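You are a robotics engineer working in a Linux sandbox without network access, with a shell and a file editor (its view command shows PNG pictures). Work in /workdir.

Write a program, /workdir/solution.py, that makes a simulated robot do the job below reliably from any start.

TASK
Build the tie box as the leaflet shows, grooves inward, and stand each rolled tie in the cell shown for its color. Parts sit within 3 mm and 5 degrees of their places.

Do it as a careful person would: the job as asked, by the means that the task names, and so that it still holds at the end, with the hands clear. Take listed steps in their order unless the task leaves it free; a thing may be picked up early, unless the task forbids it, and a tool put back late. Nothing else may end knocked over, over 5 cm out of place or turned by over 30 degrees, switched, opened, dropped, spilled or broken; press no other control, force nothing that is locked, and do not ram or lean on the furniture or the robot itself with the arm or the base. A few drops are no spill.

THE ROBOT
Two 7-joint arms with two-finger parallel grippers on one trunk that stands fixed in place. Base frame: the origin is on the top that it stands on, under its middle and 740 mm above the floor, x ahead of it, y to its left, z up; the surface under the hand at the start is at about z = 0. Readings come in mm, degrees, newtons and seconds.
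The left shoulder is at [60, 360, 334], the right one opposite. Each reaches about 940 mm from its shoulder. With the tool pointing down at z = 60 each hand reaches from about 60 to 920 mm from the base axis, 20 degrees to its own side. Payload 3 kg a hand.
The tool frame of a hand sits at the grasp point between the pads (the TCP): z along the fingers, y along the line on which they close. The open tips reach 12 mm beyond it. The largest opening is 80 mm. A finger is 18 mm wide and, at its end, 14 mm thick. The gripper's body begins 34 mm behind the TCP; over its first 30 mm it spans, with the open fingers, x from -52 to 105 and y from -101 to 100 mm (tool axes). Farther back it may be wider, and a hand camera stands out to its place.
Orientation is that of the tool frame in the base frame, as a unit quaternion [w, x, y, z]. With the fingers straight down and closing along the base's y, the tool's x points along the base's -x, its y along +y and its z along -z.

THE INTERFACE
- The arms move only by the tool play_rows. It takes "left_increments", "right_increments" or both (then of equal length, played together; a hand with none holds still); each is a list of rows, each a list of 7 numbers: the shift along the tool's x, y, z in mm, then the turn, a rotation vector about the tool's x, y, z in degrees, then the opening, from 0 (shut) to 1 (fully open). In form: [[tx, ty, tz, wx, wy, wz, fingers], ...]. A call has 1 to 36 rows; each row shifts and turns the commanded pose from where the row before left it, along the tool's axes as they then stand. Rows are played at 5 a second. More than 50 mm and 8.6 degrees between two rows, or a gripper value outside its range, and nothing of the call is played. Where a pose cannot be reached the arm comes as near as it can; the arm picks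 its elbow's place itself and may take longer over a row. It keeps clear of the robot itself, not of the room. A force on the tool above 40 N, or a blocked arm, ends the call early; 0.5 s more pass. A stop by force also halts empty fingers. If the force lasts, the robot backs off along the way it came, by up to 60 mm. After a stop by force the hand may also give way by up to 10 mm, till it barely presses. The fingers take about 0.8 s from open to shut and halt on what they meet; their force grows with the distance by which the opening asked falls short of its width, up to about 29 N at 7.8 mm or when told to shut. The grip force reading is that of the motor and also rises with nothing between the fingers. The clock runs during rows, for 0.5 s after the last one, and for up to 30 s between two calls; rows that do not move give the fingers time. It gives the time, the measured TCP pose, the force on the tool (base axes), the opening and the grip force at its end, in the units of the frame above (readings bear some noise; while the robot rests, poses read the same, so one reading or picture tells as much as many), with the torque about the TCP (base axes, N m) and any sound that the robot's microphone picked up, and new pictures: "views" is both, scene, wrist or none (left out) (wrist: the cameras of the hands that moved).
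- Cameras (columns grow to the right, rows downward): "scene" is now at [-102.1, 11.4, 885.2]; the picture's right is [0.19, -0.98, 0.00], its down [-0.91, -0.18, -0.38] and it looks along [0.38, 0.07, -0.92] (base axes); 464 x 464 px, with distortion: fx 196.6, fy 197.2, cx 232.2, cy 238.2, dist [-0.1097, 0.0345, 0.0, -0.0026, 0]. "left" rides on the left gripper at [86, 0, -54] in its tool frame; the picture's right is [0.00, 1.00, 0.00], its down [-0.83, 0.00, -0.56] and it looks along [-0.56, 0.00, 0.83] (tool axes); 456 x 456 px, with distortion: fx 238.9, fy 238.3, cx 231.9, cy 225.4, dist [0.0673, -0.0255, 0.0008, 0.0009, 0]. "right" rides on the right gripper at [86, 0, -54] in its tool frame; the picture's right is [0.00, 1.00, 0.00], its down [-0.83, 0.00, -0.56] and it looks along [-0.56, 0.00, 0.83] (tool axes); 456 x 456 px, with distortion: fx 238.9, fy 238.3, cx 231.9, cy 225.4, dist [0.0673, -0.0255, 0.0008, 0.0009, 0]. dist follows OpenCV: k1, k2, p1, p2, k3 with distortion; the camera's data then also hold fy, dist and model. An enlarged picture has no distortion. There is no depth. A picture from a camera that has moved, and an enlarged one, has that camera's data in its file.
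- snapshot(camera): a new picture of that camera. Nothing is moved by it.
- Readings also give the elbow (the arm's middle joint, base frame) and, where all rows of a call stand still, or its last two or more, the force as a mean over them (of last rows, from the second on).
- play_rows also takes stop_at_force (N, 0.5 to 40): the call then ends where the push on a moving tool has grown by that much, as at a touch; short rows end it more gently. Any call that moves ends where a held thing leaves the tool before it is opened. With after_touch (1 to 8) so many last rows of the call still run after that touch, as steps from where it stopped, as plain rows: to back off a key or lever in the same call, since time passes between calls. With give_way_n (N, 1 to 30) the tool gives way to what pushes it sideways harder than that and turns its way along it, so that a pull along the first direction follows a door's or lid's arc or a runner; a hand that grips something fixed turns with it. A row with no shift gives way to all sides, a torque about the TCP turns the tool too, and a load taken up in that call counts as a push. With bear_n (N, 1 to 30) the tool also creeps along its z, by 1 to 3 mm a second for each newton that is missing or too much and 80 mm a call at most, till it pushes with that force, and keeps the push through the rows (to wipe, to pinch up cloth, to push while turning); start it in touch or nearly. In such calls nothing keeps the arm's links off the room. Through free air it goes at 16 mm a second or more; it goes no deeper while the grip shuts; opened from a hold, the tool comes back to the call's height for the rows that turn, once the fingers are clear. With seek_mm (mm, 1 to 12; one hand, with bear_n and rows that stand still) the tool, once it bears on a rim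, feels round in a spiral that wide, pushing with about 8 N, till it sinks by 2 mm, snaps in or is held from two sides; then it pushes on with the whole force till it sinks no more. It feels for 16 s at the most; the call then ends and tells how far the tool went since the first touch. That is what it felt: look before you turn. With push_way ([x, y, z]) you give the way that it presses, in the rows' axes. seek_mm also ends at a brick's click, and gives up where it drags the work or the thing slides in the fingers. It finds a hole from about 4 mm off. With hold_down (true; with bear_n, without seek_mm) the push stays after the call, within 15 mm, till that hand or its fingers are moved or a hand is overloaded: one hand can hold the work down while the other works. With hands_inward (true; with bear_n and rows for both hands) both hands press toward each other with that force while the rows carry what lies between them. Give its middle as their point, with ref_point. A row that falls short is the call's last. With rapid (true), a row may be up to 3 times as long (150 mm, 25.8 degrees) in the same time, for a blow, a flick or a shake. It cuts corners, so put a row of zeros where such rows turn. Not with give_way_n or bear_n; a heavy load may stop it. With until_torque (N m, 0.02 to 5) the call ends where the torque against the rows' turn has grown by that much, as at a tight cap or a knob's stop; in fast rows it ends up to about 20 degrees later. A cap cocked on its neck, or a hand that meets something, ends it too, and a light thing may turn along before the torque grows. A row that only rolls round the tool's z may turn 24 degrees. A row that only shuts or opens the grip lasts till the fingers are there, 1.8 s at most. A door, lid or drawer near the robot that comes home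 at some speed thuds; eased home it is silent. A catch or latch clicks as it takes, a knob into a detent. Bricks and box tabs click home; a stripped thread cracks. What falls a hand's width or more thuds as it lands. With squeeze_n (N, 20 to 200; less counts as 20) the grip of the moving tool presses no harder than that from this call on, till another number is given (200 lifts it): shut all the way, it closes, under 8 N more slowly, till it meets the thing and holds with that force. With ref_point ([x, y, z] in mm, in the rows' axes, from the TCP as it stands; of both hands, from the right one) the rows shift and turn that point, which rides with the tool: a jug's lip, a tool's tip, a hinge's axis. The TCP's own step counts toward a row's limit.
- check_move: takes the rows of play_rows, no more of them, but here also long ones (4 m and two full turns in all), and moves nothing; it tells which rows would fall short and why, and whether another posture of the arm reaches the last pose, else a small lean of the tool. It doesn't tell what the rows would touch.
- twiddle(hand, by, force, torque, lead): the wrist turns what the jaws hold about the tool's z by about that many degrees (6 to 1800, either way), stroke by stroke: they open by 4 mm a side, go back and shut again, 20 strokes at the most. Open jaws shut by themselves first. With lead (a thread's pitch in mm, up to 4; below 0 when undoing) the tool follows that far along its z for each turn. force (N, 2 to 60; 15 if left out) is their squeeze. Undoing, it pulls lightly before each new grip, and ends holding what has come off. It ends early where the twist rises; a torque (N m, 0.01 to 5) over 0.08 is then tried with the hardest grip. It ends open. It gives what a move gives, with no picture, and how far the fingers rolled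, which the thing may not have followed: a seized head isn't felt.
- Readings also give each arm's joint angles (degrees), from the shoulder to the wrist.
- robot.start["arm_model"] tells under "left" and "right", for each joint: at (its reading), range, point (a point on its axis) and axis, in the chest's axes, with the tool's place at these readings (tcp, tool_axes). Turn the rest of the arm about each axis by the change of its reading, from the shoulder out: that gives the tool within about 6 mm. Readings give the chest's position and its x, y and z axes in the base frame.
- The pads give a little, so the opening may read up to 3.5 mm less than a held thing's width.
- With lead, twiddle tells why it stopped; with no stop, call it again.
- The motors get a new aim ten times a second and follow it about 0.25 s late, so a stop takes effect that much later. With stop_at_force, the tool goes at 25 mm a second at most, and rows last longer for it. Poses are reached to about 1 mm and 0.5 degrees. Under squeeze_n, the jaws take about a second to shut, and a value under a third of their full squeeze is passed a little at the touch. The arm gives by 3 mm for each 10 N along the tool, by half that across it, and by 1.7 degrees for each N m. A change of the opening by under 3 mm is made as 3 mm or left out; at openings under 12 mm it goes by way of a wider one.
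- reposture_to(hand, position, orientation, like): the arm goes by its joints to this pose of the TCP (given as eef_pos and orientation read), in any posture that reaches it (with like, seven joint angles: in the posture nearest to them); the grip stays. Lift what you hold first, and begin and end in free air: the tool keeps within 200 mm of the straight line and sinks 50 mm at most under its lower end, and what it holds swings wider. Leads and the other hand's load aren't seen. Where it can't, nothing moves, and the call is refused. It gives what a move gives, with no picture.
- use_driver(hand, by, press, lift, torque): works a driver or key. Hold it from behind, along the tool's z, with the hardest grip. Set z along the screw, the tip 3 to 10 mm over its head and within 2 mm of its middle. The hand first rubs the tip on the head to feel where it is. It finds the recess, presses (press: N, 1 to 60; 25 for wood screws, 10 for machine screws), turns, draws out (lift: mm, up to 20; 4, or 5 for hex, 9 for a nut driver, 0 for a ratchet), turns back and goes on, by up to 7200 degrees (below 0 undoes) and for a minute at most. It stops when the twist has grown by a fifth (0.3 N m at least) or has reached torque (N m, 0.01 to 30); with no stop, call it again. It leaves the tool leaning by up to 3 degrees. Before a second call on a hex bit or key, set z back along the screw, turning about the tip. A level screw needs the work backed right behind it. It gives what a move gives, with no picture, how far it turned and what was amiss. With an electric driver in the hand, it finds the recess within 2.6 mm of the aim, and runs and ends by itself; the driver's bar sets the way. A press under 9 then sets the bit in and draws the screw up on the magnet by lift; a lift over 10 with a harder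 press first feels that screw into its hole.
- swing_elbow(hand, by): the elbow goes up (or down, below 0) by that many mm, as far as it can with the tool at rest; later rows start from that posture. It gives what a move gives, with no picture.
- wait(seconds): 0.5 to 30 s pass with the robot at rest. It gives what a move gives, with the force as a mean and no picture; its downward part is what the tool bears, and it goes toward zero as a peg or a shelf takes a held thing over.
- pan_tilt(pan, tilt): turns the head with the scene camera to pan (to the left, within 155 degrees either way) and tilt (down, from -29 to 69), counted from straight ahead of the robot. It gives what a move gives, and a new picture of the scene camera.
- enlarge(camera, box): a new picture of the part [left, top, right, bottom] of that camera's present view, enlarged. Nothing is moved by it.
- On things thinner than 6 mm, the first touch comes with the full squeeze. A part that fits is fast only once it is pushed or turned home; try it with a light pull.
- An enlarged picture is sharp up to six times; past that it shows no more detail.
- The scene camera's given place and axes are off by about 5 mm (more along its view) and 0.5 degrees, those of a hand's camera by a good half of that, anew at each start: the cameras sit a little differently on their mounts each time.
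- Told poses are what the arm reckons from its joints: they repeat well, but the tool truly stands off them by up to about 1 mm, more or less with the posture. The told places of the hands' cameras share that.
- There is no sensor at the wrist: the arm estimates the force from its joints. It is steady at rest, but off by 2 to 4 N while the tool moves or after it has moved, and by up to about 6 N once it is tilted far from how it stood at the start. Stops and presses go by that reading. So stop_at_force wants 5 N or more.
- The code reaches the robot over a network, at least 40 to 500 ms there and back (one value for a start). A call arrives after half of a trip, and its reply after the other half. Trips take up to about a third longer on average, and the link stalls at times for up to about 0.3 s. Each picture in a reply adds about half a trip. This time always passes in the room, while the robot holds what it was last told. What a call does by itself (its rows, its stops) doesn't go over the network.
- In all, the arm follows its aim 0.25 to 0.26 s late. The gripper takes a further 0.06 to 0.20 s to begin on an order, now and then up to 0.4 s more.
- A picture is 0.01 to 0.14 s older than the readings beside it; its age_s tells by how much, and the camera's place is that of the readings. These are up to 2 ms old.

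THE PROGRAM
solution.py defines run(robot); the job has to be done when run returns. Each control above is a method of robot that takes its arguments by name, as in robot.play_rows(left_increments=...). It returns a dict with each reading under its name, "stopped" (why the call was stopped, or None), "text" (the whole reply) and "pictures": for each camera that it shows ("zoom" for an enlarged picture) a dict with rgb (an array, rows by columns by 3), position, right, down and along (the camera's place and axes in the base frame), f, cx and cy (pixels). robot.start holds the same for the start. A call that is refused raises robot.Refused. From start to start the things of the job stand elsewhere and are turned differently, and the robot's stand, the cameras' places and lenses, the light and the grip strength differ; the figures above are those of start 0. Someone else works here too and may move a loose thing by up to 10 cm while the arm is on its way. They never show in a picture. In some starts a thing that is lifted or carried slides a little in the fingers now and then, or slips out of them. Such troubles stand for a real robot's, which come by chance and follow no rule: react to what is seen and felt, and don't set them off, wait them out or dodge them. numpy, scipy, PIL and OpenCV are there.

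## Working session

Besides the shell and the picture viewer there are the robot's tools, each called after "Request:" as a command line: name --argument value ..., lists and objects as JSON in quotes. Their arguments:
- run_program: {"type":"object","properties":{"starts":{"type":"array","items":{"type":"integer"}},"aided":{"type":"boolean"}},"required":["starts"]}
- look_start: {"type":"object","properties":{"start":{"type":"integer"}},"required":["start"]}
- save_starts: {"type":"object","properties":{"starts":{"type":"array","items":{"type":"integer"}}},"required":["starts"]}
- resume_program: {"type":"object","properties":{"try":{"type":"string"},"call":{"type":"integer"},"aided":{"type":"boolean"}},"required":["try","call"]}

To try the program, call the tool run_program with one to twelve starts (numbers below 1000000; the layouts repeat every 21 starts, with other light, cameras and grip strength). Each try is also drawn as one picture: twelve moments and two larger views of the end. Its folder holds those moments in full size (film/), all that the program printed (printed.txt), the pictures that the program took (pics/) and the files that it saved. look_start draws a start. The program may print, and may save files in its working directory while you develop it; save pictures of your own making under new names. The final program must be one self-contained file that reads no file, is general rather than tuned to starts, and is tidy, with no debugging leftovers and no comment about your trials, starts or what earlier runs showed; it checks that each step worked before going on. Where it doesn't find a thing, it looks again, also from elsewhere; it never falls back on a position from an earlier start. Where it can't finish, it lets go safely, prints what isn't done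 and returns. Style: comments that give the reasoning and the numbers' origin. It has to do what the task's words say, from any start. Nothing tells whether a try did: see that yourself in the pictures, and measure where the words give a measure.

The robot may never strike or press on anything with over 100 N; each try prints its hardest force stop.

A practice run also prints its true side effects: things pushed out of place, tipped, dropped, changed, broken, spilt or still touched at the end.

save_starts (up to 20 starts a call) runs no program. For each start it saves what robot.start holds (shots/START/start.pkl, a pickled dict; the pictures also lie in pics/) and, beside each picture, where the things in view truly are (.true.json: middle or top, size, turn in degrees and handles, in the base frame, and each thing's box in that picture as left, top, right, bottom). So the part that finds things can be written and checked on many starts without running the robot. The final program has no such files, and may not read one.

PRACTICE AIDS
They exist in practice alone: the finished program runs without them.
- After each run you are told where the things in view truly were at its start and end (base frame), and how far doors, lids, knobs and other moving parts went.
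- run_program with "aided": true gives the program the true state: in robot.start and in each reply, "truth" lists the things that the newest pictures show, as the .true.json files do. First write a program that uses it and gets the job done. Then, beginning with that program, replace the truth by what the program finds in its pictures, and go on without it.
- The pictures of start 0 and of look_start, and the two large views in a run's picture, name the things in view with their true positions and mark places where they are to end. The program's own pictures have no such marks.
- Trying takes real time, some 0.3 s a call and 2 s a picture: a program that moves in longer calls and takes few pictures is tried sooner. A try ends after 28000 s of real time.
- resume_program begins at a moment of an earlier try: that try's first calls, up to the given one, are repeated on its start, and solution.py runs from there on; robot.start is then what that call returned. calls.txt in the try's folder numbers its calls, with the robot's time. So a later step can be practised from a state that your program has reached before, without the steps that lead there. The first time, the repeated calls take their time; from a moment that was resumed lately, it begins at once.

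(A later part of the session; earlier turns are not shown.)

```bash
cd /workdir && f() { grep -nE "=====|PECK|LOWER|  ends|TROUBLE|SLID" runs/020_start$1/log.txt | awk -F: -v a=$2 -v b=$3 '$1>=a && $1<=b' | cut -c1-130; }; f 22 421 505 | grep -v ends | awk 'NR%3==1'; echo; f 21 600 782 | head -14; echo; f 31 600 790 | tail -52 | head -16; echo; f 34 700 900 | tail -52 | head -16; sed -n 340,356p runs/020_start22/log.txt | cut -c1-110; grep -n "pic left" runs/020_start22/log.txt | awk -F: '$1>350 && $1<420' | cut -c1-20 | tr '\n' ' '
```

```text
422:LOWER [-0.  -0.6] 11.2 [-0.1 -0.3  1.7] True
440:LOWER [0. 1.] 11.4 [ 0.5  0.5 -0.2] True
458:LOWER [-0.71 -0.71] 11.2 [-1.  -2.3 -1.1] True
476:LOWER [0.35 0.35] 11.6 [1.1 0.1 1.6] True
494:LOWER [ 0.35 -0.35] 9.1 [-0.7 -0.4  1.7] True

625:PECK long divider [-106.5   -0.    -0. ] (0, 0) [0.01 0.28 2.55] [-2.27 -0.02  1.35] BLOCKED [-0.5 -1.5  0.4]
664:PECK long divider [-106.5   -0.    -0. ] (0, 0) [0.34 0.07 1.46] [ 0.73 -0.17 -6.87] IN [-1.3 -1.2  0.4]
673:PECK long divider [106.5   0.    0. ] (0, 0) [-0.07 -0.04  3.  ] [-0.26  0.23 -3.96] IN [-1.1 -1.7  1.2]
675:LOWER (0, 0) 25.9 [-1.4 -2.1  3.2] True
679:  ends [ 5.39  0.11 11.29  3.57  0.31 39.1 ]
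681:LOWER [0.6 0. ] 25.0 [-0.5 -2.1  1.7] True
685:  ends [ 4.19  0.12 16.79  3.62  0.7  32.42]
687:LOWER [0.  0.6] 24.4 [-0.7 -0.5  1. ] True
691:  ends [-0.97  0.2  26.71 -1.01  0.76 22.58]
693:LOWER [-0.6  0. ] 24.0 [ 0.  -0.2  0.7] True
697:  ends [-3.46 -1.25 32.   -3.97 -0.77 17.3 ]
699:LOWER [-0.  -0.6] 23.3 [-0.9 -1.2  0.5] True
703:  ends [-1.62  0.32 26.91 -1.72 -0.72 20.31]
705:LOWER [1. 0.] 22.7 [-1.1 -0.1 -0.1] True

601:LOWER (0, 0) 1.4 [1.3 1.  0.9] True
605:  ends [-0.93 -0.87  1.28 -0.93 -0.73  0.43]
623:===== cross divider left 51 lean 30 [-27.   0.  40.] [35.5  0. ]
648:PECK cross divider [71.  0.  0.] (0, 0) [-0.71  0.01  1.78] [ 0.19  0.16 -3.66] IN [ 0.1 -1.1 -1. ]
668:PECK cross divider [-71.  -0.  -0.] (0, 0) [0.37 0.03 2.83] [ 1.35 -0.27 -2.44] IN [ 0.3 -0.9 -0.7]
670:LOWER (0, 0) 44.6 [ 1.3  0.3 -0.1] True
674:  ends [ 0.17  0.24 44.53  0.17  0.15 44.55]
676:LOWER [0.6 0. ] 23.0 [0.5 0.1 0.4] True
680:  ends [ 0.8  -0.01 22.43  0.8  -0.11 23.61]
682:LOWER [0.  0.6] 22.6 [ 0.7 -0.2  0.5] True
686:  ends [ 1.05  0.72 21.5   1.02  0.5  24.35]
688:LOWER [-0.6  0. ] 23.0 [1.1 0.3 0.9] True
692:  ends [ 0.38 -0.22 22.66  0.37  0.22 22.84]
694:LOWER [-0.  -0.6] 22.8 [ 0.2 -0.3  1. ] True
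698:  ends [ 0.29 -1.55 22.12  0.28 -0.45 21.59]
700:LOWER [1. 0.] 21.8 [ 0.9 -0.8  0.7] True

749:PECK cross divider [71.  0.  0.] (0, 0) [ 0.23 -0.09  2.87] [ 0.8   0.01 -3.29] IN [-0.2 -0.4  0.6]
771:PECK cross divider [-71.  -0.  -0.] (0, 0) [ 0.47 -0.03  2.21] [ 0.04 -0.11 -4.26] IN [-0.7 -1.6  0. ]
773:LOWER (0, 0) 16.1 [ 0.6 -1.4  1.9] True
777:  ends [ 4.11 -0.   10.43  3.09 -0.03 27.41]
779:LOWER [0.6 0. ] 16.2 [-0.2 -1.7  0.2] True
783:  ends [ 1.06 -0.35 16.06  1.06 -0.25 16.14]
785:LOWER [0.  0.6] 15.6 [ 1.5 -2.7 -1. ] True
789:  ends [ 0.12  0.46 15.46  0.12  0.99 15.33]
791:LOWER [-0.6  0. ] 14.8 [ 0.5 -2.3  1.9] True
795:  ends [-0.47  0.15 14.79 -0.48 -0.49 15.36]
797:LOWER [-0.  -0.6] 15.1 [-0.7 -2.4  3.2] True
801:  ends [-0.22  0.07 14.96 -0.22 -0.36 15.01]
803:LOWER [1. 0.] 15.6 [ 0.5 -1.4  2.1] True
807:  ends [ 0.46 -0.42 16.85  0.4   0.25 12.81]
809:LOWER [0.71 0.71] 14.7 [-0.4 -1.3  0.3] True
813:  ends [ 0.15 -0.06 14.97  0.15 -0.45 14.25]
#238 t325 rows l 2 [250.6  91.4 233.3] F [-0.3 -0.8 -0.2] w 15.0 left joints allow a turn about the tool's z o
#239 t327 rep l [371. 323. 173.] [ 17. -14.  -2. 160. -23.  54. -32.]  
#240 t329 rep l [274. 550. 116.] [-27.  -4.  -6. 161. -26.  50. -20.] OFF 2.4 
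#242 pic left [0, 0, 456, 456]
rack 0.9115191986644408 [-0.04 -0.81  0.   -0.    0.   -0.  ]
#243 pic left [30, 64, 421, 455]
  locate long wall 0.89 True [275.69 549.6 ] [-0.02  0.44 -0.08]
#244 t331 rows l 1 [273.8 550.6 115.8] F [-0.7 -0.7  0.1] w 15.0 left joints allow a turn about the tool's z o
#245 t334 rows l 4 [273.6 549.4  52.3] F [-0.7 -1.3  0. ] w 15.0 left joints allow a turn about the tool's z o
#246 t336 rows l 2 [273.5 549.3  52.3] F [-0.6 -1.2  0.2] w 9.0 left joints allow a turn about the tool's z of
gripped 9.0 [ 0.25 -0.63 -0.2   0.2  -0.02  0.05] [-0.6 -1.2  0.2]
#247 t337 rows l 4 [274.  549.4 116.1] F [-1.  -0.5 -1.8] w 9.0 left joints allow a turn about the tool's z of
#248 t339 rep l [323. 341. 128.] [ 23. -11.  -9. 166. -30.  51. -22.]  
#249 t341 rep l [215. 175. 134.] [ 73. -18. -11. 171. -34.  52. -24.] OFF 2.8 
#251 pic left [0, 0, 456, 456]
  load 0.82 652 [ 2.8  -0.14 -5.03  0.02 -3.34 -0.05] SLID
  box 0.93 1788 [-0.07  0.64 -0.04 -0.09 -0.04 -0.03] z -0.04 tilt 0.10
354:#251 pic left [0 366:#257 pic left [0 371:#259 pic left [0 375:#261 pic left [0 380:#263 pic left [0 389:#267 pic left [0 393:#269 pic left [0 399:#271 pic left [0 405:#273 pic left [0 411:#275 pic left [0 417:#277 pic left [0 
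```

```bash
cd /workdir && ls && wc -l src/*.py dev/*.py && cat build.sh
```

```text
build.sh
dev
pics
runs
shots
solution.py
src
start0
tmp
   109 src/a_head.py
   293 src/b_arm.py
   166 src/c_hand.py
   147 src/d_things.py
   251 src/e_vision.py
   144 src/f_plan.py
   245 src/g_look.py
   501 src/h_build.py
    15 dev/draw.py
    36 dev/exp1.py
    21 dev/exp2.py
    23 dev/exp3.py
    32 dev/exp4.py
    46 dev/explib.py
    50 dev/kin0.py
  1856 dev/lib.py
    44 dev/log.py
     9 dev/main.py
    31 dev/replay.py
     9 dev/truth.py
    54 dev/util.py
  4082 total
#!/bin/sh
# usage: build.sh [tail files...]  (default: all of src)
cd /workdir && cat src/*.py "$@" > solution.py
cat src/*.py > dev/lib.py
```

```bash
cd /workdir && cat src/a_head.py src/b_arm.py
```

```text
"""Builds the tie box of the leaflet and stands the six ties in their cells.

All lengths are in mm and all angles in degrees.  Poses are 4 x 4 matrices in the robot's base frame.
"""
import copy
import itertools
import re

import cv2
import numpy as np
from scipy.optimize import least_squares, linear_sum_assignment
from scipy.signal import fftconvolve
from scipy.spatial.transform import Rotation


class Trouble(Exception):
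    """A step did not work; the caller looks again and retries, or gives up."""


# ---------------------------------------------------------------------------------------------- poses

def rot(axis, angle):
    """Rotation matrices about axis 0, 1 or 2, for one angle or an array of them."""
    a = np.radians(angle)
    i, j = (axis + 1) % 3, (axis + 2) % 3
    R = np.zeros(np.shape(a) + (3, 3))
    R[..., axis, axis] = 1
    R[..., i, i] = R[..., j, j] = np.cos(a)
    R[..., j, i] = np.sin(a)
    R[..., i, j] = -np.sin(a)
    return R


def frame(position=(0, 0, 0), R=np.eye(3)):
    T = np.eye(4)
    T[:3, :3], T[:3, 3] = R, position
    return T


def upright(x, y, z=0, yaw=0):
    return frame((x, y, z), rot(2, yaw))


def raised(T, dz):
    return frame((0, 0, dz)) @ T


def inv(T):
    return frame(-T[:3, :3].T @ T[:3, 3], T[:3, :3].T)


def apply(T, points):
    return np.asarray(points, float) @ T[:3, :3].T + T[:3, 3]


def motion(v):
    """The pose of a shift v[:3] and a rotation vector v[3:]."""
    return frame(v[:3], Rotation.from_rotvec(v[3:], degrees=True).as_matrix())


def difference(A, B):
    """Shift and rotation vector that lead from pose A to pose B, in A's axes."""
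    D = inv(A) @ B
    return np.r_[D[:3, 3], Rotation.from_matrix(D[:3, :3]).as_rotvec(degrees=True)]


def yaw_of(T):
    return np.degrees(np.arctan2(T[1, 0], T[0, 0]))


def tilt_of(T):
    return np.degrees(np.arccos(np.clip(T[2, 2], -1, 1)))


def norm(v):
    return np.linalg.norm(v, axis=-1)


class Solid:
    """A box of half sizes `half` round `pose`, its upright edges rounded by `radius` (so also a cylinder)."""

    def __init__(self, pose, half, radius=0):
        self.pose, self.half, self.radius = pose, np.array(half, float), radius

    def moved(self, T):
        return Solid(T @ self.pose, self.half, self.radius)

    def distance(self, points):
        d = np.abs((points - self.pose[:3, 3]) @ self.pose[:3, :3]) - self.half
        a, b = d[..., 0] + self.radius, d[..., 1] + self.radius
        side = np.hypot(np.maximum(a, 0), np.maximum(b, 0)) + np.minimum(np.maximum(a, b), 0) - self.radius
        return np.hypot(np.maximum(side, 0), np.maximum(d[..., 2], 0)) + np.minimum(np.maximum(side, d[..., 2]), 0)

    def hides(self, eye, points, grow):
        """Whether the solid, grown by `grow`, lies between the eye and each point.  Round ones count as octagons."""
        axes, half = self.pose[:3, :3], self.half + grow
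        if self.radius:
            axes = np.c_[axes, axes[:, :2] @ [[1, 1], [1, -1]] / 2 ** .5]
            half = np.r_[half, [(self.half[:2].sum() - 2 * self.radius) / 2 ** .5 + self.radius + grow] * 2]
        start, way = ((eye - self.pose[:3, 3]) @ axes)[:, None], axes.T @ (points - eye).T + 1e-9
        t0, t1 = (-half[:, None] - start) / way, (half[:, None] - start) / way
        enter, leave = np.minimum(t0, t1).max(0), np.maximum(t0, t1).min(0)
        return (enter < leave) & (enter < 1) & (leave > 0)


def block(xs, ys, zs, radius=0):
    """The solid between the given bounds."""
    bounds = np.array([xs, ys, zs], float)
    return Solid(frame(bounds.mean(1)), np.abs(bounds[:, 1] - bounds[:, 0]) / 2, radius)


# ---------------------------------------------------------------------------------------------- the arms

# Link lengths as robot.start["arm_model"] gives them; the left arm is the mirror image of the right one.
UPPER_ARM = np.array([82.5, 0, 316])
FOREARM = np.array([-82.5, 0, 384])
WRIST_TO_TCP = np.array([-88., 0, 207])
FINGERS_DOWN = np.diag([-1., 1, -1])

# The links as spheres (x, y, z, radius), sized from side views of one arm taken by the other hand's camera.
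# Each entry: the joint whose axes they turn with, the point they hang from, the spheres.
LINKS = [
    (0, 'shoulder', [(0, y, 0, 60) for y in (-65, 0, 65)] + [(0, y, -70, 56) for y in (-30, 30)]),
    (2, 'shoulder', [(0, 0, 75, 66), (0, 0, 140, 58), (0, 0, 200, 58), (35, 0, 260, 70)]),
    (3, 'elbow', [(0, -55, 0, 58), (0, 55, 0, 58), (-45, 0, 45, 68), (-82, 0, 105, 58), (-82, 0, 165, 56)]),
    (4, 'wrist', [(0, 45, -165, 44), (0, 72, -110, 40), (0, 78, -55, 42), (0, 68, 0, 50)]),
    (5, 'wrist', [(0, -5, 0, 52), (-45, 0, 15, 48), (-88, 0, -48, 44), (-88, 0, 0, 46), (-88, 0, 45, 46)]),
]
LINK_RADII = np.array([sphere[3] for _, _, spheres in LINKS for sphere in spheres], float)
# The robot stops its arms short of each other; by these spheres it keeps 27 mm, and 48 mm beside the forearm.
BERTHS = np.array([15] * 15 + [36] * 3 + [15] * 5)
SHOULDER_SPHERES = slice(0, 5)
INNER_SPHERES = slice(0, 9)        # shoulder and upper arm, which the folded wrist and the hand can meet
OUTER_SPHERES = slice(14, None)    # from the middle of the forearm to the wrist
GRIPPER = np.array(
    [(0, 0, -135, 46), (0, -70, -125, 26), (0, 70, -125, 26)]                                   # flange, knob, cable
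    + [(0, y, z, 22) for y in np.linspace(-80, 80, 7) for z in (-56, -88)]                      # body
    + [(-43, -9, -52, 10), (-43, 9, -52, 10), (-40, 0, -68, 17)]                                # box on its back
    + [(93, 0, -63, 18), (65, 0, -77, 9), (42, 0, -86, 9)], float)                              # camera and stalk


def hand_spheres(width):
    """The gripper with its fingers at that opening, in the tool frame."""
    finger = [(3, 7, 5, 7), (-3, 7, 5, 7), (0, 8, -3, 8), (0, 14, -14, 9), (0, 17, -26, 10)]
    return np.vstack([GRIPPER, [(x, side * (width / 2 + y), z, r) for x, y, z, r in finger for side in (-1, 1)]])


def hand_blocks(width):
    """What of the gripper can hide things from its own camera, in the tool frame."""
    blocks = [block((-23, 23), (-103, 103), (-110, -33))]
    for side in (-1, 1):
        for half, y0, y1, z0, z1 in (9.5, 0, 15, -6, 12), (10.5, 4, 20, -14, -5), (11.5, 9, 26, -34, -14):
            blocks.append(block((-half, half), (side * (width / 2 + y0), side * (width / 2 + y1)), (z0, z1)))
    return blocks


class Arm:
    """Kinematics of one arm.  Postures are arrays of seven joint angles, or stacks of them."""

    def __init__(self, name, start):
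        model = start['arm_model'][name]
        self.side = 1 if name == 'left' else -1
        self.mirror = np.array([1, -self.side, 1])
        self.shoulder = np.array(start['chest position']) + model['point'][0]
        self.limits = np.array(model['range'])
        self.refused = np.zeros((0, 7))    # postures that the robot would not take

    def chain(self, q):
        R, axes = np.eye(3), []
        for joint in range(7):
            R = R @ rot(1 if joint % 2 else 2, q[..., joint])
            axes.append(R)
        elbow = axes[2] @ UPPER_ARM
        return axes, {'shoulder': 0 * elbow, 'elbow': elbow, 'wrist': elbow + axes[3] @ FOREARM}

    def tool(self, q):
        axes, points = self.chain(q)
        T = np.zeros(q.shape[:-1] + (4, 4))
        T[..., :3, :3] = axes[6] * self.mirror * self.mirror[:, None]
        T[..., :3, 3] = self.shoulder + (points['wrist'] + axes[5] @ WRIST_TO_TCP) * self.mirror
        T[..., 3, 3] = 1
        return T

    def link_centres(self, q):
        axes, points = self.chain(q)
        centres = [points[origin][..., None, :] + np.array(spheres, float)[:, :3] @ np.swapaxes(axes[joint], -1, -2)
                   for joint, origin, spheres in LINKS]
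        return self.shoulder + np.concatenate(centres, -2) * self.mirror

    def slack(self, q):
        """How far each joint is from the nearer end of its range."""
        return np.minimum(q - self.limits[:, 0], self.limits[:, 1] - q)

    def postures(self, T, step=3):
        """All postures that put the tool at T, one set for every `step` degrees of the last joint.

        That joint fixes the wrist's place; the distance from the shoulder then gives the elbow's bend,
        and the direction of the shoulder as the wrist sees it gives the two other wrist joints.
        """
        q7 = np.arange(*self.limits[6], step)
        R6 = T[:3, :3] * self.mirror * self.mirror[:, None] @ rot(2, -q7)
        wrist = (T[:3, 3] - self.shoulder) * self.mirror - R6 @ WRIST_TO_TCP
        a, b = norm(UPPER_ARM), norm(FOREARM)
        bent = np.arctan2(UPPER_ARM[0], UPPER_ARM[2]) - np.arctan2(FOREARM[0], FOREARM[2])
        found = []
        with np.errstate(invalid='ignore'):
            q4 = np.degrees(np.arccos((norm(wrist) ** 2 - a * a - b * b) / (2 * a * b)) + bent)
            v = UPPER_ARM @ rot(1, q4) + FOREARM
            u = np.einsum('nji,nj->ni', R6, wrist)
            sine = -u[:, 1] / v[:, 0]
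            for cosine in np.sqrt(1 - sine ** 2), -np.sqrt(1 - sine ** 2):
                q5 = np.degrees(np.arctan2(sine, cosine))
                q6 = (np.degrees(np.arctan2(v[:, 0] * cosine, v[:, 2]) - np.arctan2(u[:, 0], u[:, 2])) + 90) % 360 - 90
                R3 = R6 @ rot(1, -q6) @ rot(2, -q5) @ rot(1, -q4)
                for s in (1, -1):
                    q1 = np.degrees(np.arctan2(s * R3[:, 1, 2], s * R3[:, 0, 2]))
                    q2 = s * np.degrees(np.arccos(R3[:, 2, 2]))
                    q3 = np.degrees(np.arctan2(s * R3[:, 2, 1], -s * R3[:, 2, 0]))
                    found.append(np.c_[q1, q2, q3, q4, q5, q6, q7])
            found = np.vstack(found)
            return found[self.slack(found).min(1) > 3]

    def follow(self, q, poses):
        """The postures that least joint motion gives along a line of tool poses, much as the robot picks them."""
        path = []
        for T in poses:
            for _ in range(3):
                here = self.tool(q + np.vstack([np.zeros(7), 0.01 * np.eye(7)]))
                moves = inv(here[0]) @ np.concatenate([T[None], here[1:]])
                # 3 mm of shift count as much as one degree of turn.
                v = np.c_[moves[:, :3, 3] / 3, Rotation.from_matrix(moves[:, :3, :3]).as_rotvec(degrees=True)]
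                J = v[1:].T / 0.01
                q = q + J.T @ np.linalg.solve(J @ J.T + 1e-4 * np.eye(6), v[0])
            path.append(q if norm(v[0]) < 1 else q * np.nan)

    def strain(self, q):
        """A cost that prefers the elbow up over the line from shoulder to wrist and all joints off their ends."""
        axes, points = self.chain(q)
        swing = np.degrees(np.abs(np.arcsin(axes[3][..., 2, 1])))
        flipped = np.maximum(np.abs(q[..., 2]) - 70, 0) + np.maximum(np.abs(q[..., 4]) - 70, 0)
        low = np.maximum(150 - points['elbow'][..., 2], 0)
        return 0.5 * swing + 0.5 * flipped + 0.2 * low + 3 * np.maximum(14 - self.slack(q), 0).sum(-1)

    def foot(self):
        """The arm's fixed column and its mounting plate."""
        return [solid.moved(frame((*self.shoulder[:2], 0))) for solid in (
            block((-58, 58), (-58, 58), (0, 230), 58), block((-150, 68), (-70, 70), (0, 100), 66),
            block((-160, 76), (-92, 92), (0, 20), 70))]

    def preserve(self):
        """The room round the foot that the robot keeps the other arm out of: mainly a box, with 10 mm to spare."""
        return [solid.moved(frame((*self.shoulder[:2], 0))) for solid in (
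            block((-68, 68), (-68, 68), (0, 230), 68), block((-165, 79), (-87, 87), (0, 149)),
            block((-100, 100), (-75, 75), (0, 149), 75))]

    def unlike_refused(self, q):
        """Under 1 if the posture, or the tool pose that it gives, is much like one that the robot refused."""
        if not len(self.refused):
            return np.full(q.shape[:-1], 1e3)
        joints = np.abs(q[..., None, :6] - self.refused[:, :6]).max(-1) / 8
        D = self.tool(q)[..., None, :3, :] - self.tool(self.refused)[:, :3]
        tool = np.maximum(norm(D[..., 3]) / 20, np.abs(D[..., :3]).max((-1, -2)) / np.radians(25))
        return np.minimum(joints, tool).min(-1)


# The scene camera's mast: a drum, a platform on it, and a pole that leans back by 11 degrees.
MAST = [block((-48, 48), (-48, 48), (0, 60), 48), block((-36, 36), (-36, 36), (0, 88), 20),
        block((-110, 74), (-23, 23), (86, 106)),
        block((-17, 17), (-17, 17), (0, 800), 12).moved(frame((-2, 0, 104), rot(1, -11)))]

ARM_GAP = 12     # least distance of the arm from anything; its spheres are good to about half of that
HAND_GAP = 1.5   # least distance of the fingers from what stands beside the thing that they take


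class Space:
    """Tells how freely one arm can stand and move among the things, with what its hand holds."""

    def __init__(self, arm, things, body, other_arm, width, load=None):
        self.arm, self.things, self.body, self.other_arm = arm, things, body, other_arm
        self.hand = hand_spheres(width)
        self.load = np.zeros((0, 4)) if load is None else load

    @staticmethod
    def gap(centres, radii, solids):
        gaps = np.full(centres.shape[:-2], 1e3)
        if centres.shape[-2]:
            low, high = centres.reshape(-1, 3).min(0), centres.reshape(-1, 3).max(0)
            for solid in solids:
                at = solid.pose[:3, 3]
                if norm(at - np.clip(at, low, high)) < norm(solid.half) + radii.max() + 60:
                    gaps = np.minimum(gaps, (solid.distance(centres) - radii).min(-1))
        return gaps

    @staticmethod
    def sphere_gap(centres, radii, others, other_radii):
        squares = ((centres ** 2).sum(-1)[..., None] + (others ** 2).sum(-1)[..., None, :]
                   - 2 * centres @ np.swapaxes(others, -1, -2))
        return (np.sqrt(np.abs(squares)) - radii[:, None] - other_radii).min((-1, -2))

    def tool_spheres(self, T, with_load):
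        spheres = np.vstack([self.hand, self.load]) if with_load else self.hand
        return spheres[:, :3] @ np.swapaxes(T[..., :3, :3], -1, -2) + T[..., None, :3, 3], spheres[:, 3]

    def hand_gap(self, T, with_load=True):
        """Distance of the hand at the pose or poses T from the things on the table."""
        return self.gap(*self.tool_spheres(T, with_load), self.things)

    def arm_gap(self, q):
        """Distance of the links from everything, and of the hand from the robot itself."""
        links = self.arm.link_centres(q)
        hand, hand_radii = self.tool_spheres(self.arm.tool(q), True)
        moving = slice(SHOULDER_SPHERES.stop, None)
        outer = np.concatenate([links[..., OUTER_SPHERES, :], hand], -2)
        outer_radii = np.r_[LINK_RADII[OUTER_SPHERES], hand_radii]
        whole, whole_radii = np.concatenate([links, hand], -2), np.r_[LINK_RADII + BERTHS, hand_radii + 10]
        return np.min([
            self.gap(links[..., moving, :], LINK_RADII[moving], self.things + self.body),
            self.gap(hand, hand_radii, self.body) + 6,    # the hand's shape is known better
            self.gap(outer, outer_radii, self.arm.foot()),
            self.sphere_gap(outer, outer_radii, links[..., INNER_SPHERES, :], LINK_RADII[INNER_SPHERES]),
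            self.sphere_gap(hand, hand_radii, links[..., 12:17, :], LINK_RADII[12:17]) + 10,
            self.sphere_gap(whole, whole_radii, self.other_arm[:, :3], self.other_arm[:, 3]),
            ARM_GAP + 100 * (self.arm.unlike_refused(q) - 1)], axis=0)

    def best_postures(self, T, count, near=None):
        """Up to `count` clearly different, clear postures for the tool pose T, with their costs, best first."""
        q = self.arm.postures(T)
        cost = self.arm.strain(q)
        if near is not None and len(q):
            cost = cost + 0.1 * np.abs(q - near).max(1)
        order = np.argsort(cost)[:60]
        q, cost = q[order], cost[order]
        if len(q):
            gap = self.arm_gap(q)
            cost = np.where(gap > ARM_GAP, cost + 1.5 * np.maximum(35 - gap, 0), np.inf)
        chosen = []
        for i in np.argsort(cost):
            if np.isfinite(cost[i]) and len(chosen) < count and all(np.abs(q[i] - c).max() > 15 for _, c in chosen):
                chosen.append((cost[i], q[i]))
        return chosen

    def way_down(self, T, lift):
        """How to come to the tool pose T along a line from `lift` higher up: (cost, posture there, pose there).

        The line is upright if that is possible, else it runs along the fingers.  The cost is infinite if neither is.
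        """
        for penalty, way in (0, np.array([0, 0, 1.])), (20, -T[:3, 2] / max(-T[2, 2], .7)):
            line = np.array([frame(way * lift * share) @ T for share in (1, .66, .33, 0)])
            gap = self.hand_gap(line, with_load=False).min()
            if gap < HAND_GAP or self.gap(*self.tool_spheres(line, False), self.body).min() + 6 < ARM_GAP:
                continue
            options = []
            for _, q in self.best_postures(line[0], 3):
                path = np.vstack([q, self.arm.follow(q, line[1:])])
                if np.isfinite(path).all() and self.arm.slack(path).min() > 3:
                    arm_gap = self.arm_gap(path).min()
                    if arm_gap > ARM_GAP:
                        cost = self.arm.strain(path).max() + 1.5 * max(35 - arm_gap, 0) + 3 * max(10 - gap, 0)
                        options.append((cost + penalty, q, line[0]))
            if options:
                return min(options, key=lambda option: option[0])
        return np.inf, None, None

    def free_line(self, a, b, arm_gap, hand_gap):
        q = np.linspace(a, b, int(np.abs(b - a).max() / 1.5) + 2)
        return all(self.hand_gap(self.arm.tool(part)).min() > hand_gap and self.arm_gap(part).min() > arm_gap
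                   for part in (q[::6], q))

    def route(self, start, goal):
        """Postures from start to goal between which all joints can turn evenly without touching anything."""
        ends = np.array([start, goal])
        arm_gap = min(25, self.arm_gap(ends).min() - 4)
        hand_gap = min(30, self.hand_gap(self.arm.tool(ends)).min() - 4)

        def free(a, b):
            return self.free_line(a, b, arm_gap, hand_gap)

        if free(start, goal):
            return [goal]
        # Grow a tree from either end till they meet; stepping aside means mostly going up and over.
        random = np.random.default_rng(0)
        trees = [[[start]], [[goal]]]
        for attempt in range(1200):
            tree, other = trees[attempt % 2], trees[1 - attempt % 2]
            spread = 10 + attempt / 15
            aim = start + random.random() * (goal - start) + spread * random.normal((0, -.5, 0, -1, 0, 1.2, 0), 1)
            aim = np.clip(aim, self.arm.limits[:, 0] + 8, self.arm.limits[:, 1] - 8)
            branch = min(tree, key=lambda path: norm(path[-1] - aim))
            aim = branch[-1] + (aim - branch[-1]) * min(1, 45 / np.abs(aim - branch[-1]).max())
            if not free(branch[-1], aim):
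                continue
            tree.append(branch + [aim])
            meeting = min(other, key=lambda path: norm(path[-1] - aim))
            if free(aim, meeting[-1]):
                path = (tree[-1] + meeting[::-1])[::-1 if attempt % 2 else 1]
                short = [0]
                while short[-1] < len(path) - 1:
                    short.append(next(j for j in range(len(path) - 1, short[-1], -1)
                                      if j == short[-1] + 1 or free(path[short[-1]], path[j])))
                return [path[j] for j in short[1:]]
        raise Trouble('no free way for the arm')
```

```bash
cd /workdir && cat src/c_hand.py src/d_things.py
```

```text
# ---------------------------------------------------------------------------------------------- cameras and hands

class Picture:
    """An undistorted picture with the pose of the camera that took it."""

    def __init__(self, data, correction=np.eye(4)):
        self.rgb = np.asarray(data['rgb'], np.float32)
        self.f, self.centre = data['f'], np.array([data['cx'], data['cy']])
        self.told = frame(data['position'], Rotation.from_matrix(np.c_[data['right'], data['down'], data['along']]).as_matrix())
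        self.pose = self.told @ correction
        self.gradients = None
        self.spheres, self.screens = np.zeros((0, 4)), []    # what of the robot was in view

    @property
    def eye(self):
        return self.pose[:3, 3]

    def pixels(self, points):
        p = (points - self.eye) @ self.pose[:3, :3]
        return self.centre + self.f * p[..., :2] / np.maximum(p[..., 2:], 1)

    def on_level(self, pixels, z):
        """The points at height z that the pixels show."""
        xy = (np.asarray(pixels, float) - self.centre) / self.f
        rays = xy @ self.pose[:3, :2].T + self.pose[:3, 2]
        return self.eye + rays * (z - self.eye[2]) / np.minimum(rays[..., 2:], -1e-3)

    def inside(self, pixels, border=2):
        return ((pixels > border) & (pixels < np.array(self.rgb.shape[1::-1]) - 1 - border)).all(-1)

    @staticmethod
    def sample(image, pixels):
        """The image's values at an array of pixels of any shape."""
        count = pixels.size // 2
        rows = np.resize(pixels.astype(np.float32), (count // 1024 + 1, 1024, 2))    # remap takes no longer rows
        values = cv2.remap(image, rows, None, cv2.INTER_LINEAR, borderMode=cv2.BORDER_REPLICATE)
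        return values.reshape(-1, *image.shape[2:])[:count].reshape(pixels.shape[:-1] + image.shape[2:])


class Camera:
    """Takes enlarged pictures, which are sharper than the whole view and free of distortion."""

    def __init__(self, robot, name):
        self.robot, self.name = robot, name
        self.view = Picture(robot.start['pictures'][name])
        self.lens = robot.start['pictures'][name].get('dist', np.zeros(5))
        self.correction = np.eye(4)    # from the told pose of the camera to its true one

    def shoot(self, points=None, told=None):
        """A picture of the smallest square that holds the points; `told` is the camera's pose if it has moved."""
        size = len(self.view.rgb)
        low, side = np.zeros(2), size
        if told is not None:
            self.view.told = told
        if points is not None:
            self.view.pose = self.view.told @ self.correction
            xy = np.clip((self.view.pixels(np.asarray(points, float)) - self.view.centre) / self.view.f, -1.3, 1.3)
            r2 = (xy ** 2).sum(-1, keepdims=True)
            uv = np.clip(self.view.centre + self.view.f * xy * (1 + self.lens[0] * r2 + self.lens[1] * r2 ** 2), 0, size)
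            side = np.clip(np.ptp(uv, axis=0).max() + 6, size / 6, size)    # nothing is gained beyond six times
            low = np.clip((uv.min(0) + uv.max(0) - side) / 2, 0, size - side)
        box = [int(v) for v in (*low, *(np.floor(low) + int(side)))]
        return Picture(self.robot.enlarge(camera=self.name, box=box)['pictures']['zoom'], self.correction)


CAMERA = np.array([86., 0, -54])    # where a hand's camera sits in the tool frame


class Hand:
    """One arm with its gripper and camera.  Keeps track of the commanded pose, from which all rows count."""

    def __init__(self, robot, name):
        self.robot, self.name = robot, name
        self.arm = Arm(name, robot.start)
        self.camera = Camera(robot, name)
        self.read(robot.start)
        self.aim, self.opening, self.posture = self.pose, 80, None
        self.mount, self.shots = frame(CAMERA, self.pose[:3, :3].T @ self.camera.view.told[:3, :3]), 1
        self.held = None                    # the thing in the jaws
        self.in_hand = self.gripped = None  # its pose in the tool frame: now, and before it turned between the pads
        # At rest the arm stands folded and high.  The left one turns well aside; a wall keeps the right one from that.
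        self.rest = np.array([-110, -20, 0, 125, 0, 80, 0.] if name == 'left' else [-5, -36, 0, 135, 0, 80, 0.])

    def read(self, reply):
        w, *xyz = reply[self.name + '_orientation']
        self.pose = frame(reply[self.name + '_eef_pos'], Rotation.from_quat([*xyz, w]).as_matrix())
        self.q = np.array(reply[self.name + '_joint angles'])
        self.width = reply[self.name + '_width']
        self.force = np.array(reply[self.name + '_wrist_force'])
        self.stopped, self.text = reply['stopped'], reply['text']

    def spheres(self, q):
        hand = hand_spheres(self.width)
        return np.vstack([np.c_[self.arm.link_centres(q), LINK_RADII], np.c_[apply(self.arm.tool(q), hand[:, :3]), hand[:, 3]]])

    def shoot(self, points=None):
        """A picture.  The readings tell the tool's place better than it does, but it tells the axes more finely."""
        picture = self.camera.shoot(points, self.pose @ self.mount)
        picture.told[:3, 3] = apply(self.pose, CAMERA)
        picture.pose = picture.told @ self.camera.correction
        self.shots += 1
        self.mount = self.mount @ motion(difference(self.pose @ self.mount, picture.told) / self.shots)
        self.pose = picture.told @ inv(self.mount)
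        return picture

    def rows(self, poses, step):
        """Rows that lead in straight lines through the poses, at most `step` mm each."""
        rows, at = [], self.aim
        for goal in poses:
            v, start = difference(at, goal), at
            count = int(max(norm(v[:3]) / step, norm(v[3:]) / min(8, step / 3))) + 1
            for i in range(1, count + 1):
                to = start @ motion(v * i / count)
                rows.append([*map(float, difference(at, to)), self.opening / 80])
                at = to
        return rows

    def move(self, *poses, step=20, **options):
        """Goes through the poses; False if it ended at a touch that `stop_at_force` asked for."""
        rows = self.rows(poses, step)
        self.aim, self.posture = poses[-1], None
        for first in range(0, len(rows), 36):
            self.read(self.robot.play_rows(**{self.name + '_increments': rows[first:first + 36]}, **options))
            short = re.findall(r'short by ([\d.]+) mm and ([\d.]+) degrees', self.text)
            if self.stopped or short:
                self.aim = self.pose
            if self.stopped and options and re.search('as was asked|passed its limit', self.stopped):
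                return False
            if self.stopped:
                raise Trouble(f'the {self.name} arm was stopped: {self.stopped}')
            if short and norm(difference(self.pose, poses[-1])) > 3:
                self.arm.refused = np.vstack([self.arm.refused, self.q])
                raise Trouble(f'the {self.name} arm cannot go there')
        return True

    def trim(self, share):
        """Lets later moves make up for a share of the distance by which the hand has missed its aim."""
        self.aim = self.aim @ motion(share * difference(self.aim, self.pose))

    def grip(self, opening):
        self.opening = float(np.clip(opening, 13, 80)) if opening else 0    # narrower ones go by way of a wide one
        self.move(self.aim, self.aim)

    def reposture(self, q, depth=0):
        """Turns the joints evenly to q, in parts short enough for the robot to take the direct way."""
        self.posture = None
        for part in np.linspace(self.q, q, int(np.abs(q - self.q).max() / (70, 22)[depth]) + 2)[1:]:
            T = self.arm.tool(part)
            x, y, z, w = Rotation.from_matrix(T[:3, :3]).as_quat()
            try:
                self.read(self.robot.reposture_to(hand=self.name, position=T[:3, 3].tolist(),
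                                                  orientation=[float(v) for v in (w, x, y, z)], like=part.tolist()))
            except self.robot.Refused as refusal:
                if depth == 1:
                    self.arm.refused = np.vstack([self.arm.refused, part])
                    raise Trouble(f'the {self.name} arm cannot go there: {refusal}') from None
                self.reposture(part, depth + 1)
            self.aim = self.pose if self.stopped else T
            if self.stopped:
                raise Trouble(f'the {self.name} arm was stopped: {self.stopped}')

    def settle(self):
        """Lets the arm come to rest, since a picture is older than the pose that is told with it."""
        self.read(self.robot.wait(seconds=.7))


# ---------------------------------------------------------------------------------------------- the things

def loop(points):
    """The edges of a closed polygon."""
    points = np.asarray(points, float)
    return np.stack([points, np.roll(points, -1, 0)], 1)


def prism(outline, axis, low, high):
    """The edges of an outline that is drawn out along an axis."""
    ends = [np.insert(np.array(outline, float), axis, at, 1) for at in (low, high)]
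    return np.vstack([loop(ends[0]), loop(ends[1]), np.stack(ends, 1)])


def rectangle(half_x, half_y, notches=(), depth=0):
    """A rectangle round the origin, with notches 6 mm wide in its +y side."""
    cuts = [(x + dx, half_y - dy) for x in sorted(notches, reverse=True) for dx, dy in ((3, 0), (3, depth), (-3, depth), (-3, 0))]
    return np.array([(-half_x, -half_y), (half_x, -half_y), (half_x, half_y), *cuts, (-half_x, half_y)], float)


def flat(outline, z):
    return loop(np.insert(np.array(outline, float), 2, z, 1))


def circle(radius, count=24):
    return radius * rot(2, np.arange(count) * 360 / count)[:, :2, 0]


def lattice(xs, ys, zs):
    return np.array(list(itertools.product(xs, ys, zs)), float)


class Shape:
    """What a kind of thing looks like, in its own frame: z up from the middle of its foot.

    hull: the solids that a hand must avoid.  blocks: finer ones that tell which of its own edges are hidden.
    marks: (colour, weight, points); points in it should show its colour, those round it (weight < 0) should not.
    """

    def __init__(self, hull, edges, marks=(), blocks=None, turns=(0,)):
        self.hull, self.edges, self.marks, self.blocks, self.turns = hull, edges, marks, blocks or hull, turns
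        self.half = hull[0].half
        self.height = 2 * self.half[2]
        self.size = norm(edges[..., :2]).max()
        self.thickness, self.round, self.long = 2 * self.half[1], bool(hull[0].radius), self.half[0] > 30


def board(length, thickness, height, colour, edges):
    along = np.linspace(-length / 2 + 5, length / 2 - 5, 12)
    marks = [(colour, 1, lattice(along, [0], [height - 4])), (colour, -.3, lattice([-length / 2 - 12, length / 2 + 12], [0], [height - 4]))]
    return Shape([block((-length / 2, length / 2), (-thickness / 2, thickness / 2), (0, height))], edges, marks)


def wall(length, grooves):
    return board(length, 9, 50, 'red wood', prism(rectangle(length / 2, 4.5, grooves, 3), 2, 0, 50))


def divider(length, slots, way):
    """Its slots reach half way through, from the top (way 1) or from below (way -1)."""
    return board(length, 5, 46, 'pale wood', prism(rectangle(length / 2, 23, slots, 23) * (1, way) + (0, 23), 1, -2.5, 2.5))


def cylinder(radius, height, marks):
    return Shape([block((-radius, radius), (-radius, radius), (0, height), radius)],
                 np.vstack([flat(circle(radius), 0), flat(circle(radius), height)]), marks)


def core(radius, zs):
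    return np.array([(x, y, z) for x, y in [(0, 0), *circle(radius, 8)] for z in zs])


def ring(outline, zs):
    return np.array([(x, y, z) for x, y in outline for z in zs])


# The kit's sizes, measured in close pictures.  Every groove, slot and socket is 1 mm wider than what goes into it.
FLOOR = 18                   # top of the base
PEG = np.array([108.5, 73])  # the pegs stand at the four mirror images of this point; the walls run between them
PITCH = 71                   # from one cell to the next
PEGS = lattice((-1, 1), (-1, 1), [0])[:, :2] * PEG
PLATE = lattice(range(-28, 29, 4), [-87], [FLOOR + 1])    # the brass plate marks the front

POST = Shape(
    [block((-12, 12), (-12, 12), (0, 60))],
    prism([(-12, -12), (12, -12), (12, -5), (6, -5), (6, 5), (12, 5), (12, 12), (5, 12), (5, 6), (-5, 6), (-5, 12), (-12, 12)], 2, 0, 60),
    [('post', 1, core(7, (6, 30, 54))), ('post', -.7, ring(circle(28, 12), (6, 54)))],
    [block(xs, ys, (0, 60)) for xs, ys in (((-12, 6), (-12, 6)), ((-12, 12), (-12, -5)), ((-12, -5), (-12, 12)), ((5, 12), (5, 12)))])
BOARDS = {'long wall': wall(204, (-PITCH / 2, PITCH / 2)), 'short wall': wall(133, (0,)),
          'long divider': divider(213, (-PITCH / 2, PITCH / 2), 1), 'cross divider': divider(142, (0,), -1)}
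TIES = {colour: cylinder(26, 75, [(colour, 1, core(18, (10, 40, 70))), (colour, -.7, ring(circle(40, 12), (10, 70)))])
        for colour in ('red', 'blue', 'yellow', 'green', 'purple', 'white')}
BASE = Shape(
    [block((-126.5, 126.5), (-91, 91), (0, FLOOR))] + [block((x - 4, x + 4), (y - 4, y + 4), (0, 32)) for x, y in PEGS],
    np.vstack([flat(rectangle(126.4, 90.8), FLOOR - .4), flat(rectangle(103, 67.5), FLOOR + 1)]),
    [('dark wood', .5, np.vstack([lattice(range(-90, 91, 12), (-76, 76), [FLOOR]), lattice((-119, -112, 112, 119), range(-56, 57, 12), [FLOOR])])),
     ('felt', .5, lattice(range(-96, 97, 16), range(-60, 61, 15), [FLOOR])),
     ('dark wood', -.5, np.vstack([lattice(range(-120, 121, 12), (-104, -58, 58, 104), [FLOOR]), lattice((-140, -94, 94, 140), range(-56, 57, 12), [FLOOR])]))],
    turns=range(-180, 0, 4))

# The rack holds the boards side by side, 36 mm apart and 8 mm over the table.
RACKED = [(name, upright(0, 36 * (i - 3), 8)) for i, name in enumerate(
    ['cross divider'] * 2 + ['short wall'] * 2 + ['long divider'] + ['long wall'] * 2)]
RACK = Shape([block((-42, 42), (-131, 131), (0, 22))], np.vstack([apply(T, BOARDS[name].edges) for name, T in RACKED]),
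             [(colour, weight / 7, apply(T, points)) for name, T in RACKED for colour, weight, points in BOARDS[name].marks],
             [BOARDS[name].hull[0].moved(T) for name, T in RACKED] + [block((-42, 42), (-131, 131), (0, 22))], range(-180, 180, 4))

# The leaflet is an A3 sheet that leans back by 30 degrees; SHEET leads from its frame to that of its face.
SHEET = frame((0, 0, 1), rot(0, 60))
LEAFLET = Shape(
    [block((-220, 220), (0, 305), (-6, 6)).moved(T @ SHEET) for T in (np.eye(4), upright(0, 300, 0, 180))],
    apply(SHEET, np.vstack([flat(rectangle(212, 149) + (0, 149), 0), flat(rectangle(48, 34.5) + (102, 45), 0)])),
    [('white', 1, apply(SHEET, lattice((-200, -170, -30, 0, 30, 170, 200), (10, 40, 70), [0]))),
     ('white', -.6, lattice(range(-200, 201, 25), [-14], [0])), ('white', -.4, apply(SHEET, lattice((-228, 228), (10, 40, 70), [0])))],
    [block((-213, 213), (0, 300), (-6, 0)).moved(SHEET)], range(-130, -49, 4))
PLAN = SHEET @ frame((102, 45, 0))    # the view from above, drawn at a scale of 0.38
PLAN_SCALE = 0.38

# The spray can is no part of the job, but it is tall and as yellow as one of the ties.
CAN = cylinder(28, 210, [('yellow', .7, core(14, (15, 55, 95, 135))), ('teal', .6, core(14, (185,))),
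                         ('yellow', -.3, ring(circle(48, 12), (15, 95)))])


class Thing:
    def __init__(self, name, shape, pose):
        self.name, self.shape, self.pose = name, shape, pose
        self.place = None     # once it is in the box: where it should be, in the base's frame
        self.seat = None      # and where it was seen to be

    @property
    def solids(self):
        return [solid.moved(self.pose) for solid in self.shape.hull]

    def corners(self, margin=0):
        """The corners of a box round it, with a margin at the sides."""
        points = self.shape.edges.reshape(-1, 3)
        return apply(self.pose, lattice(*np.c_[points.min(0) - (margin, margin, 0), points.max(0) + (margin, margin, 0)]))


def together(things, origin):
    """One shape for things that stand together, in the frame `origin`."""
    parts = [(thing.shape, inv(origin) @ thing.pose) for thing in things]
    return Shape([solid.moved(T) for shape, T in parts for solid in shape.hull],
                 np.vstack([apply(T, shape.edges) for shape, T in parts]),
                 [(colour, weight / len(parts), apply(T, points)) for shape, T in parts for colour, weight, points in shape.marks],
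                 [solid.moved(T) for shape, T in parts for solid in shape.blocks], range(-180, 180, 4))
```

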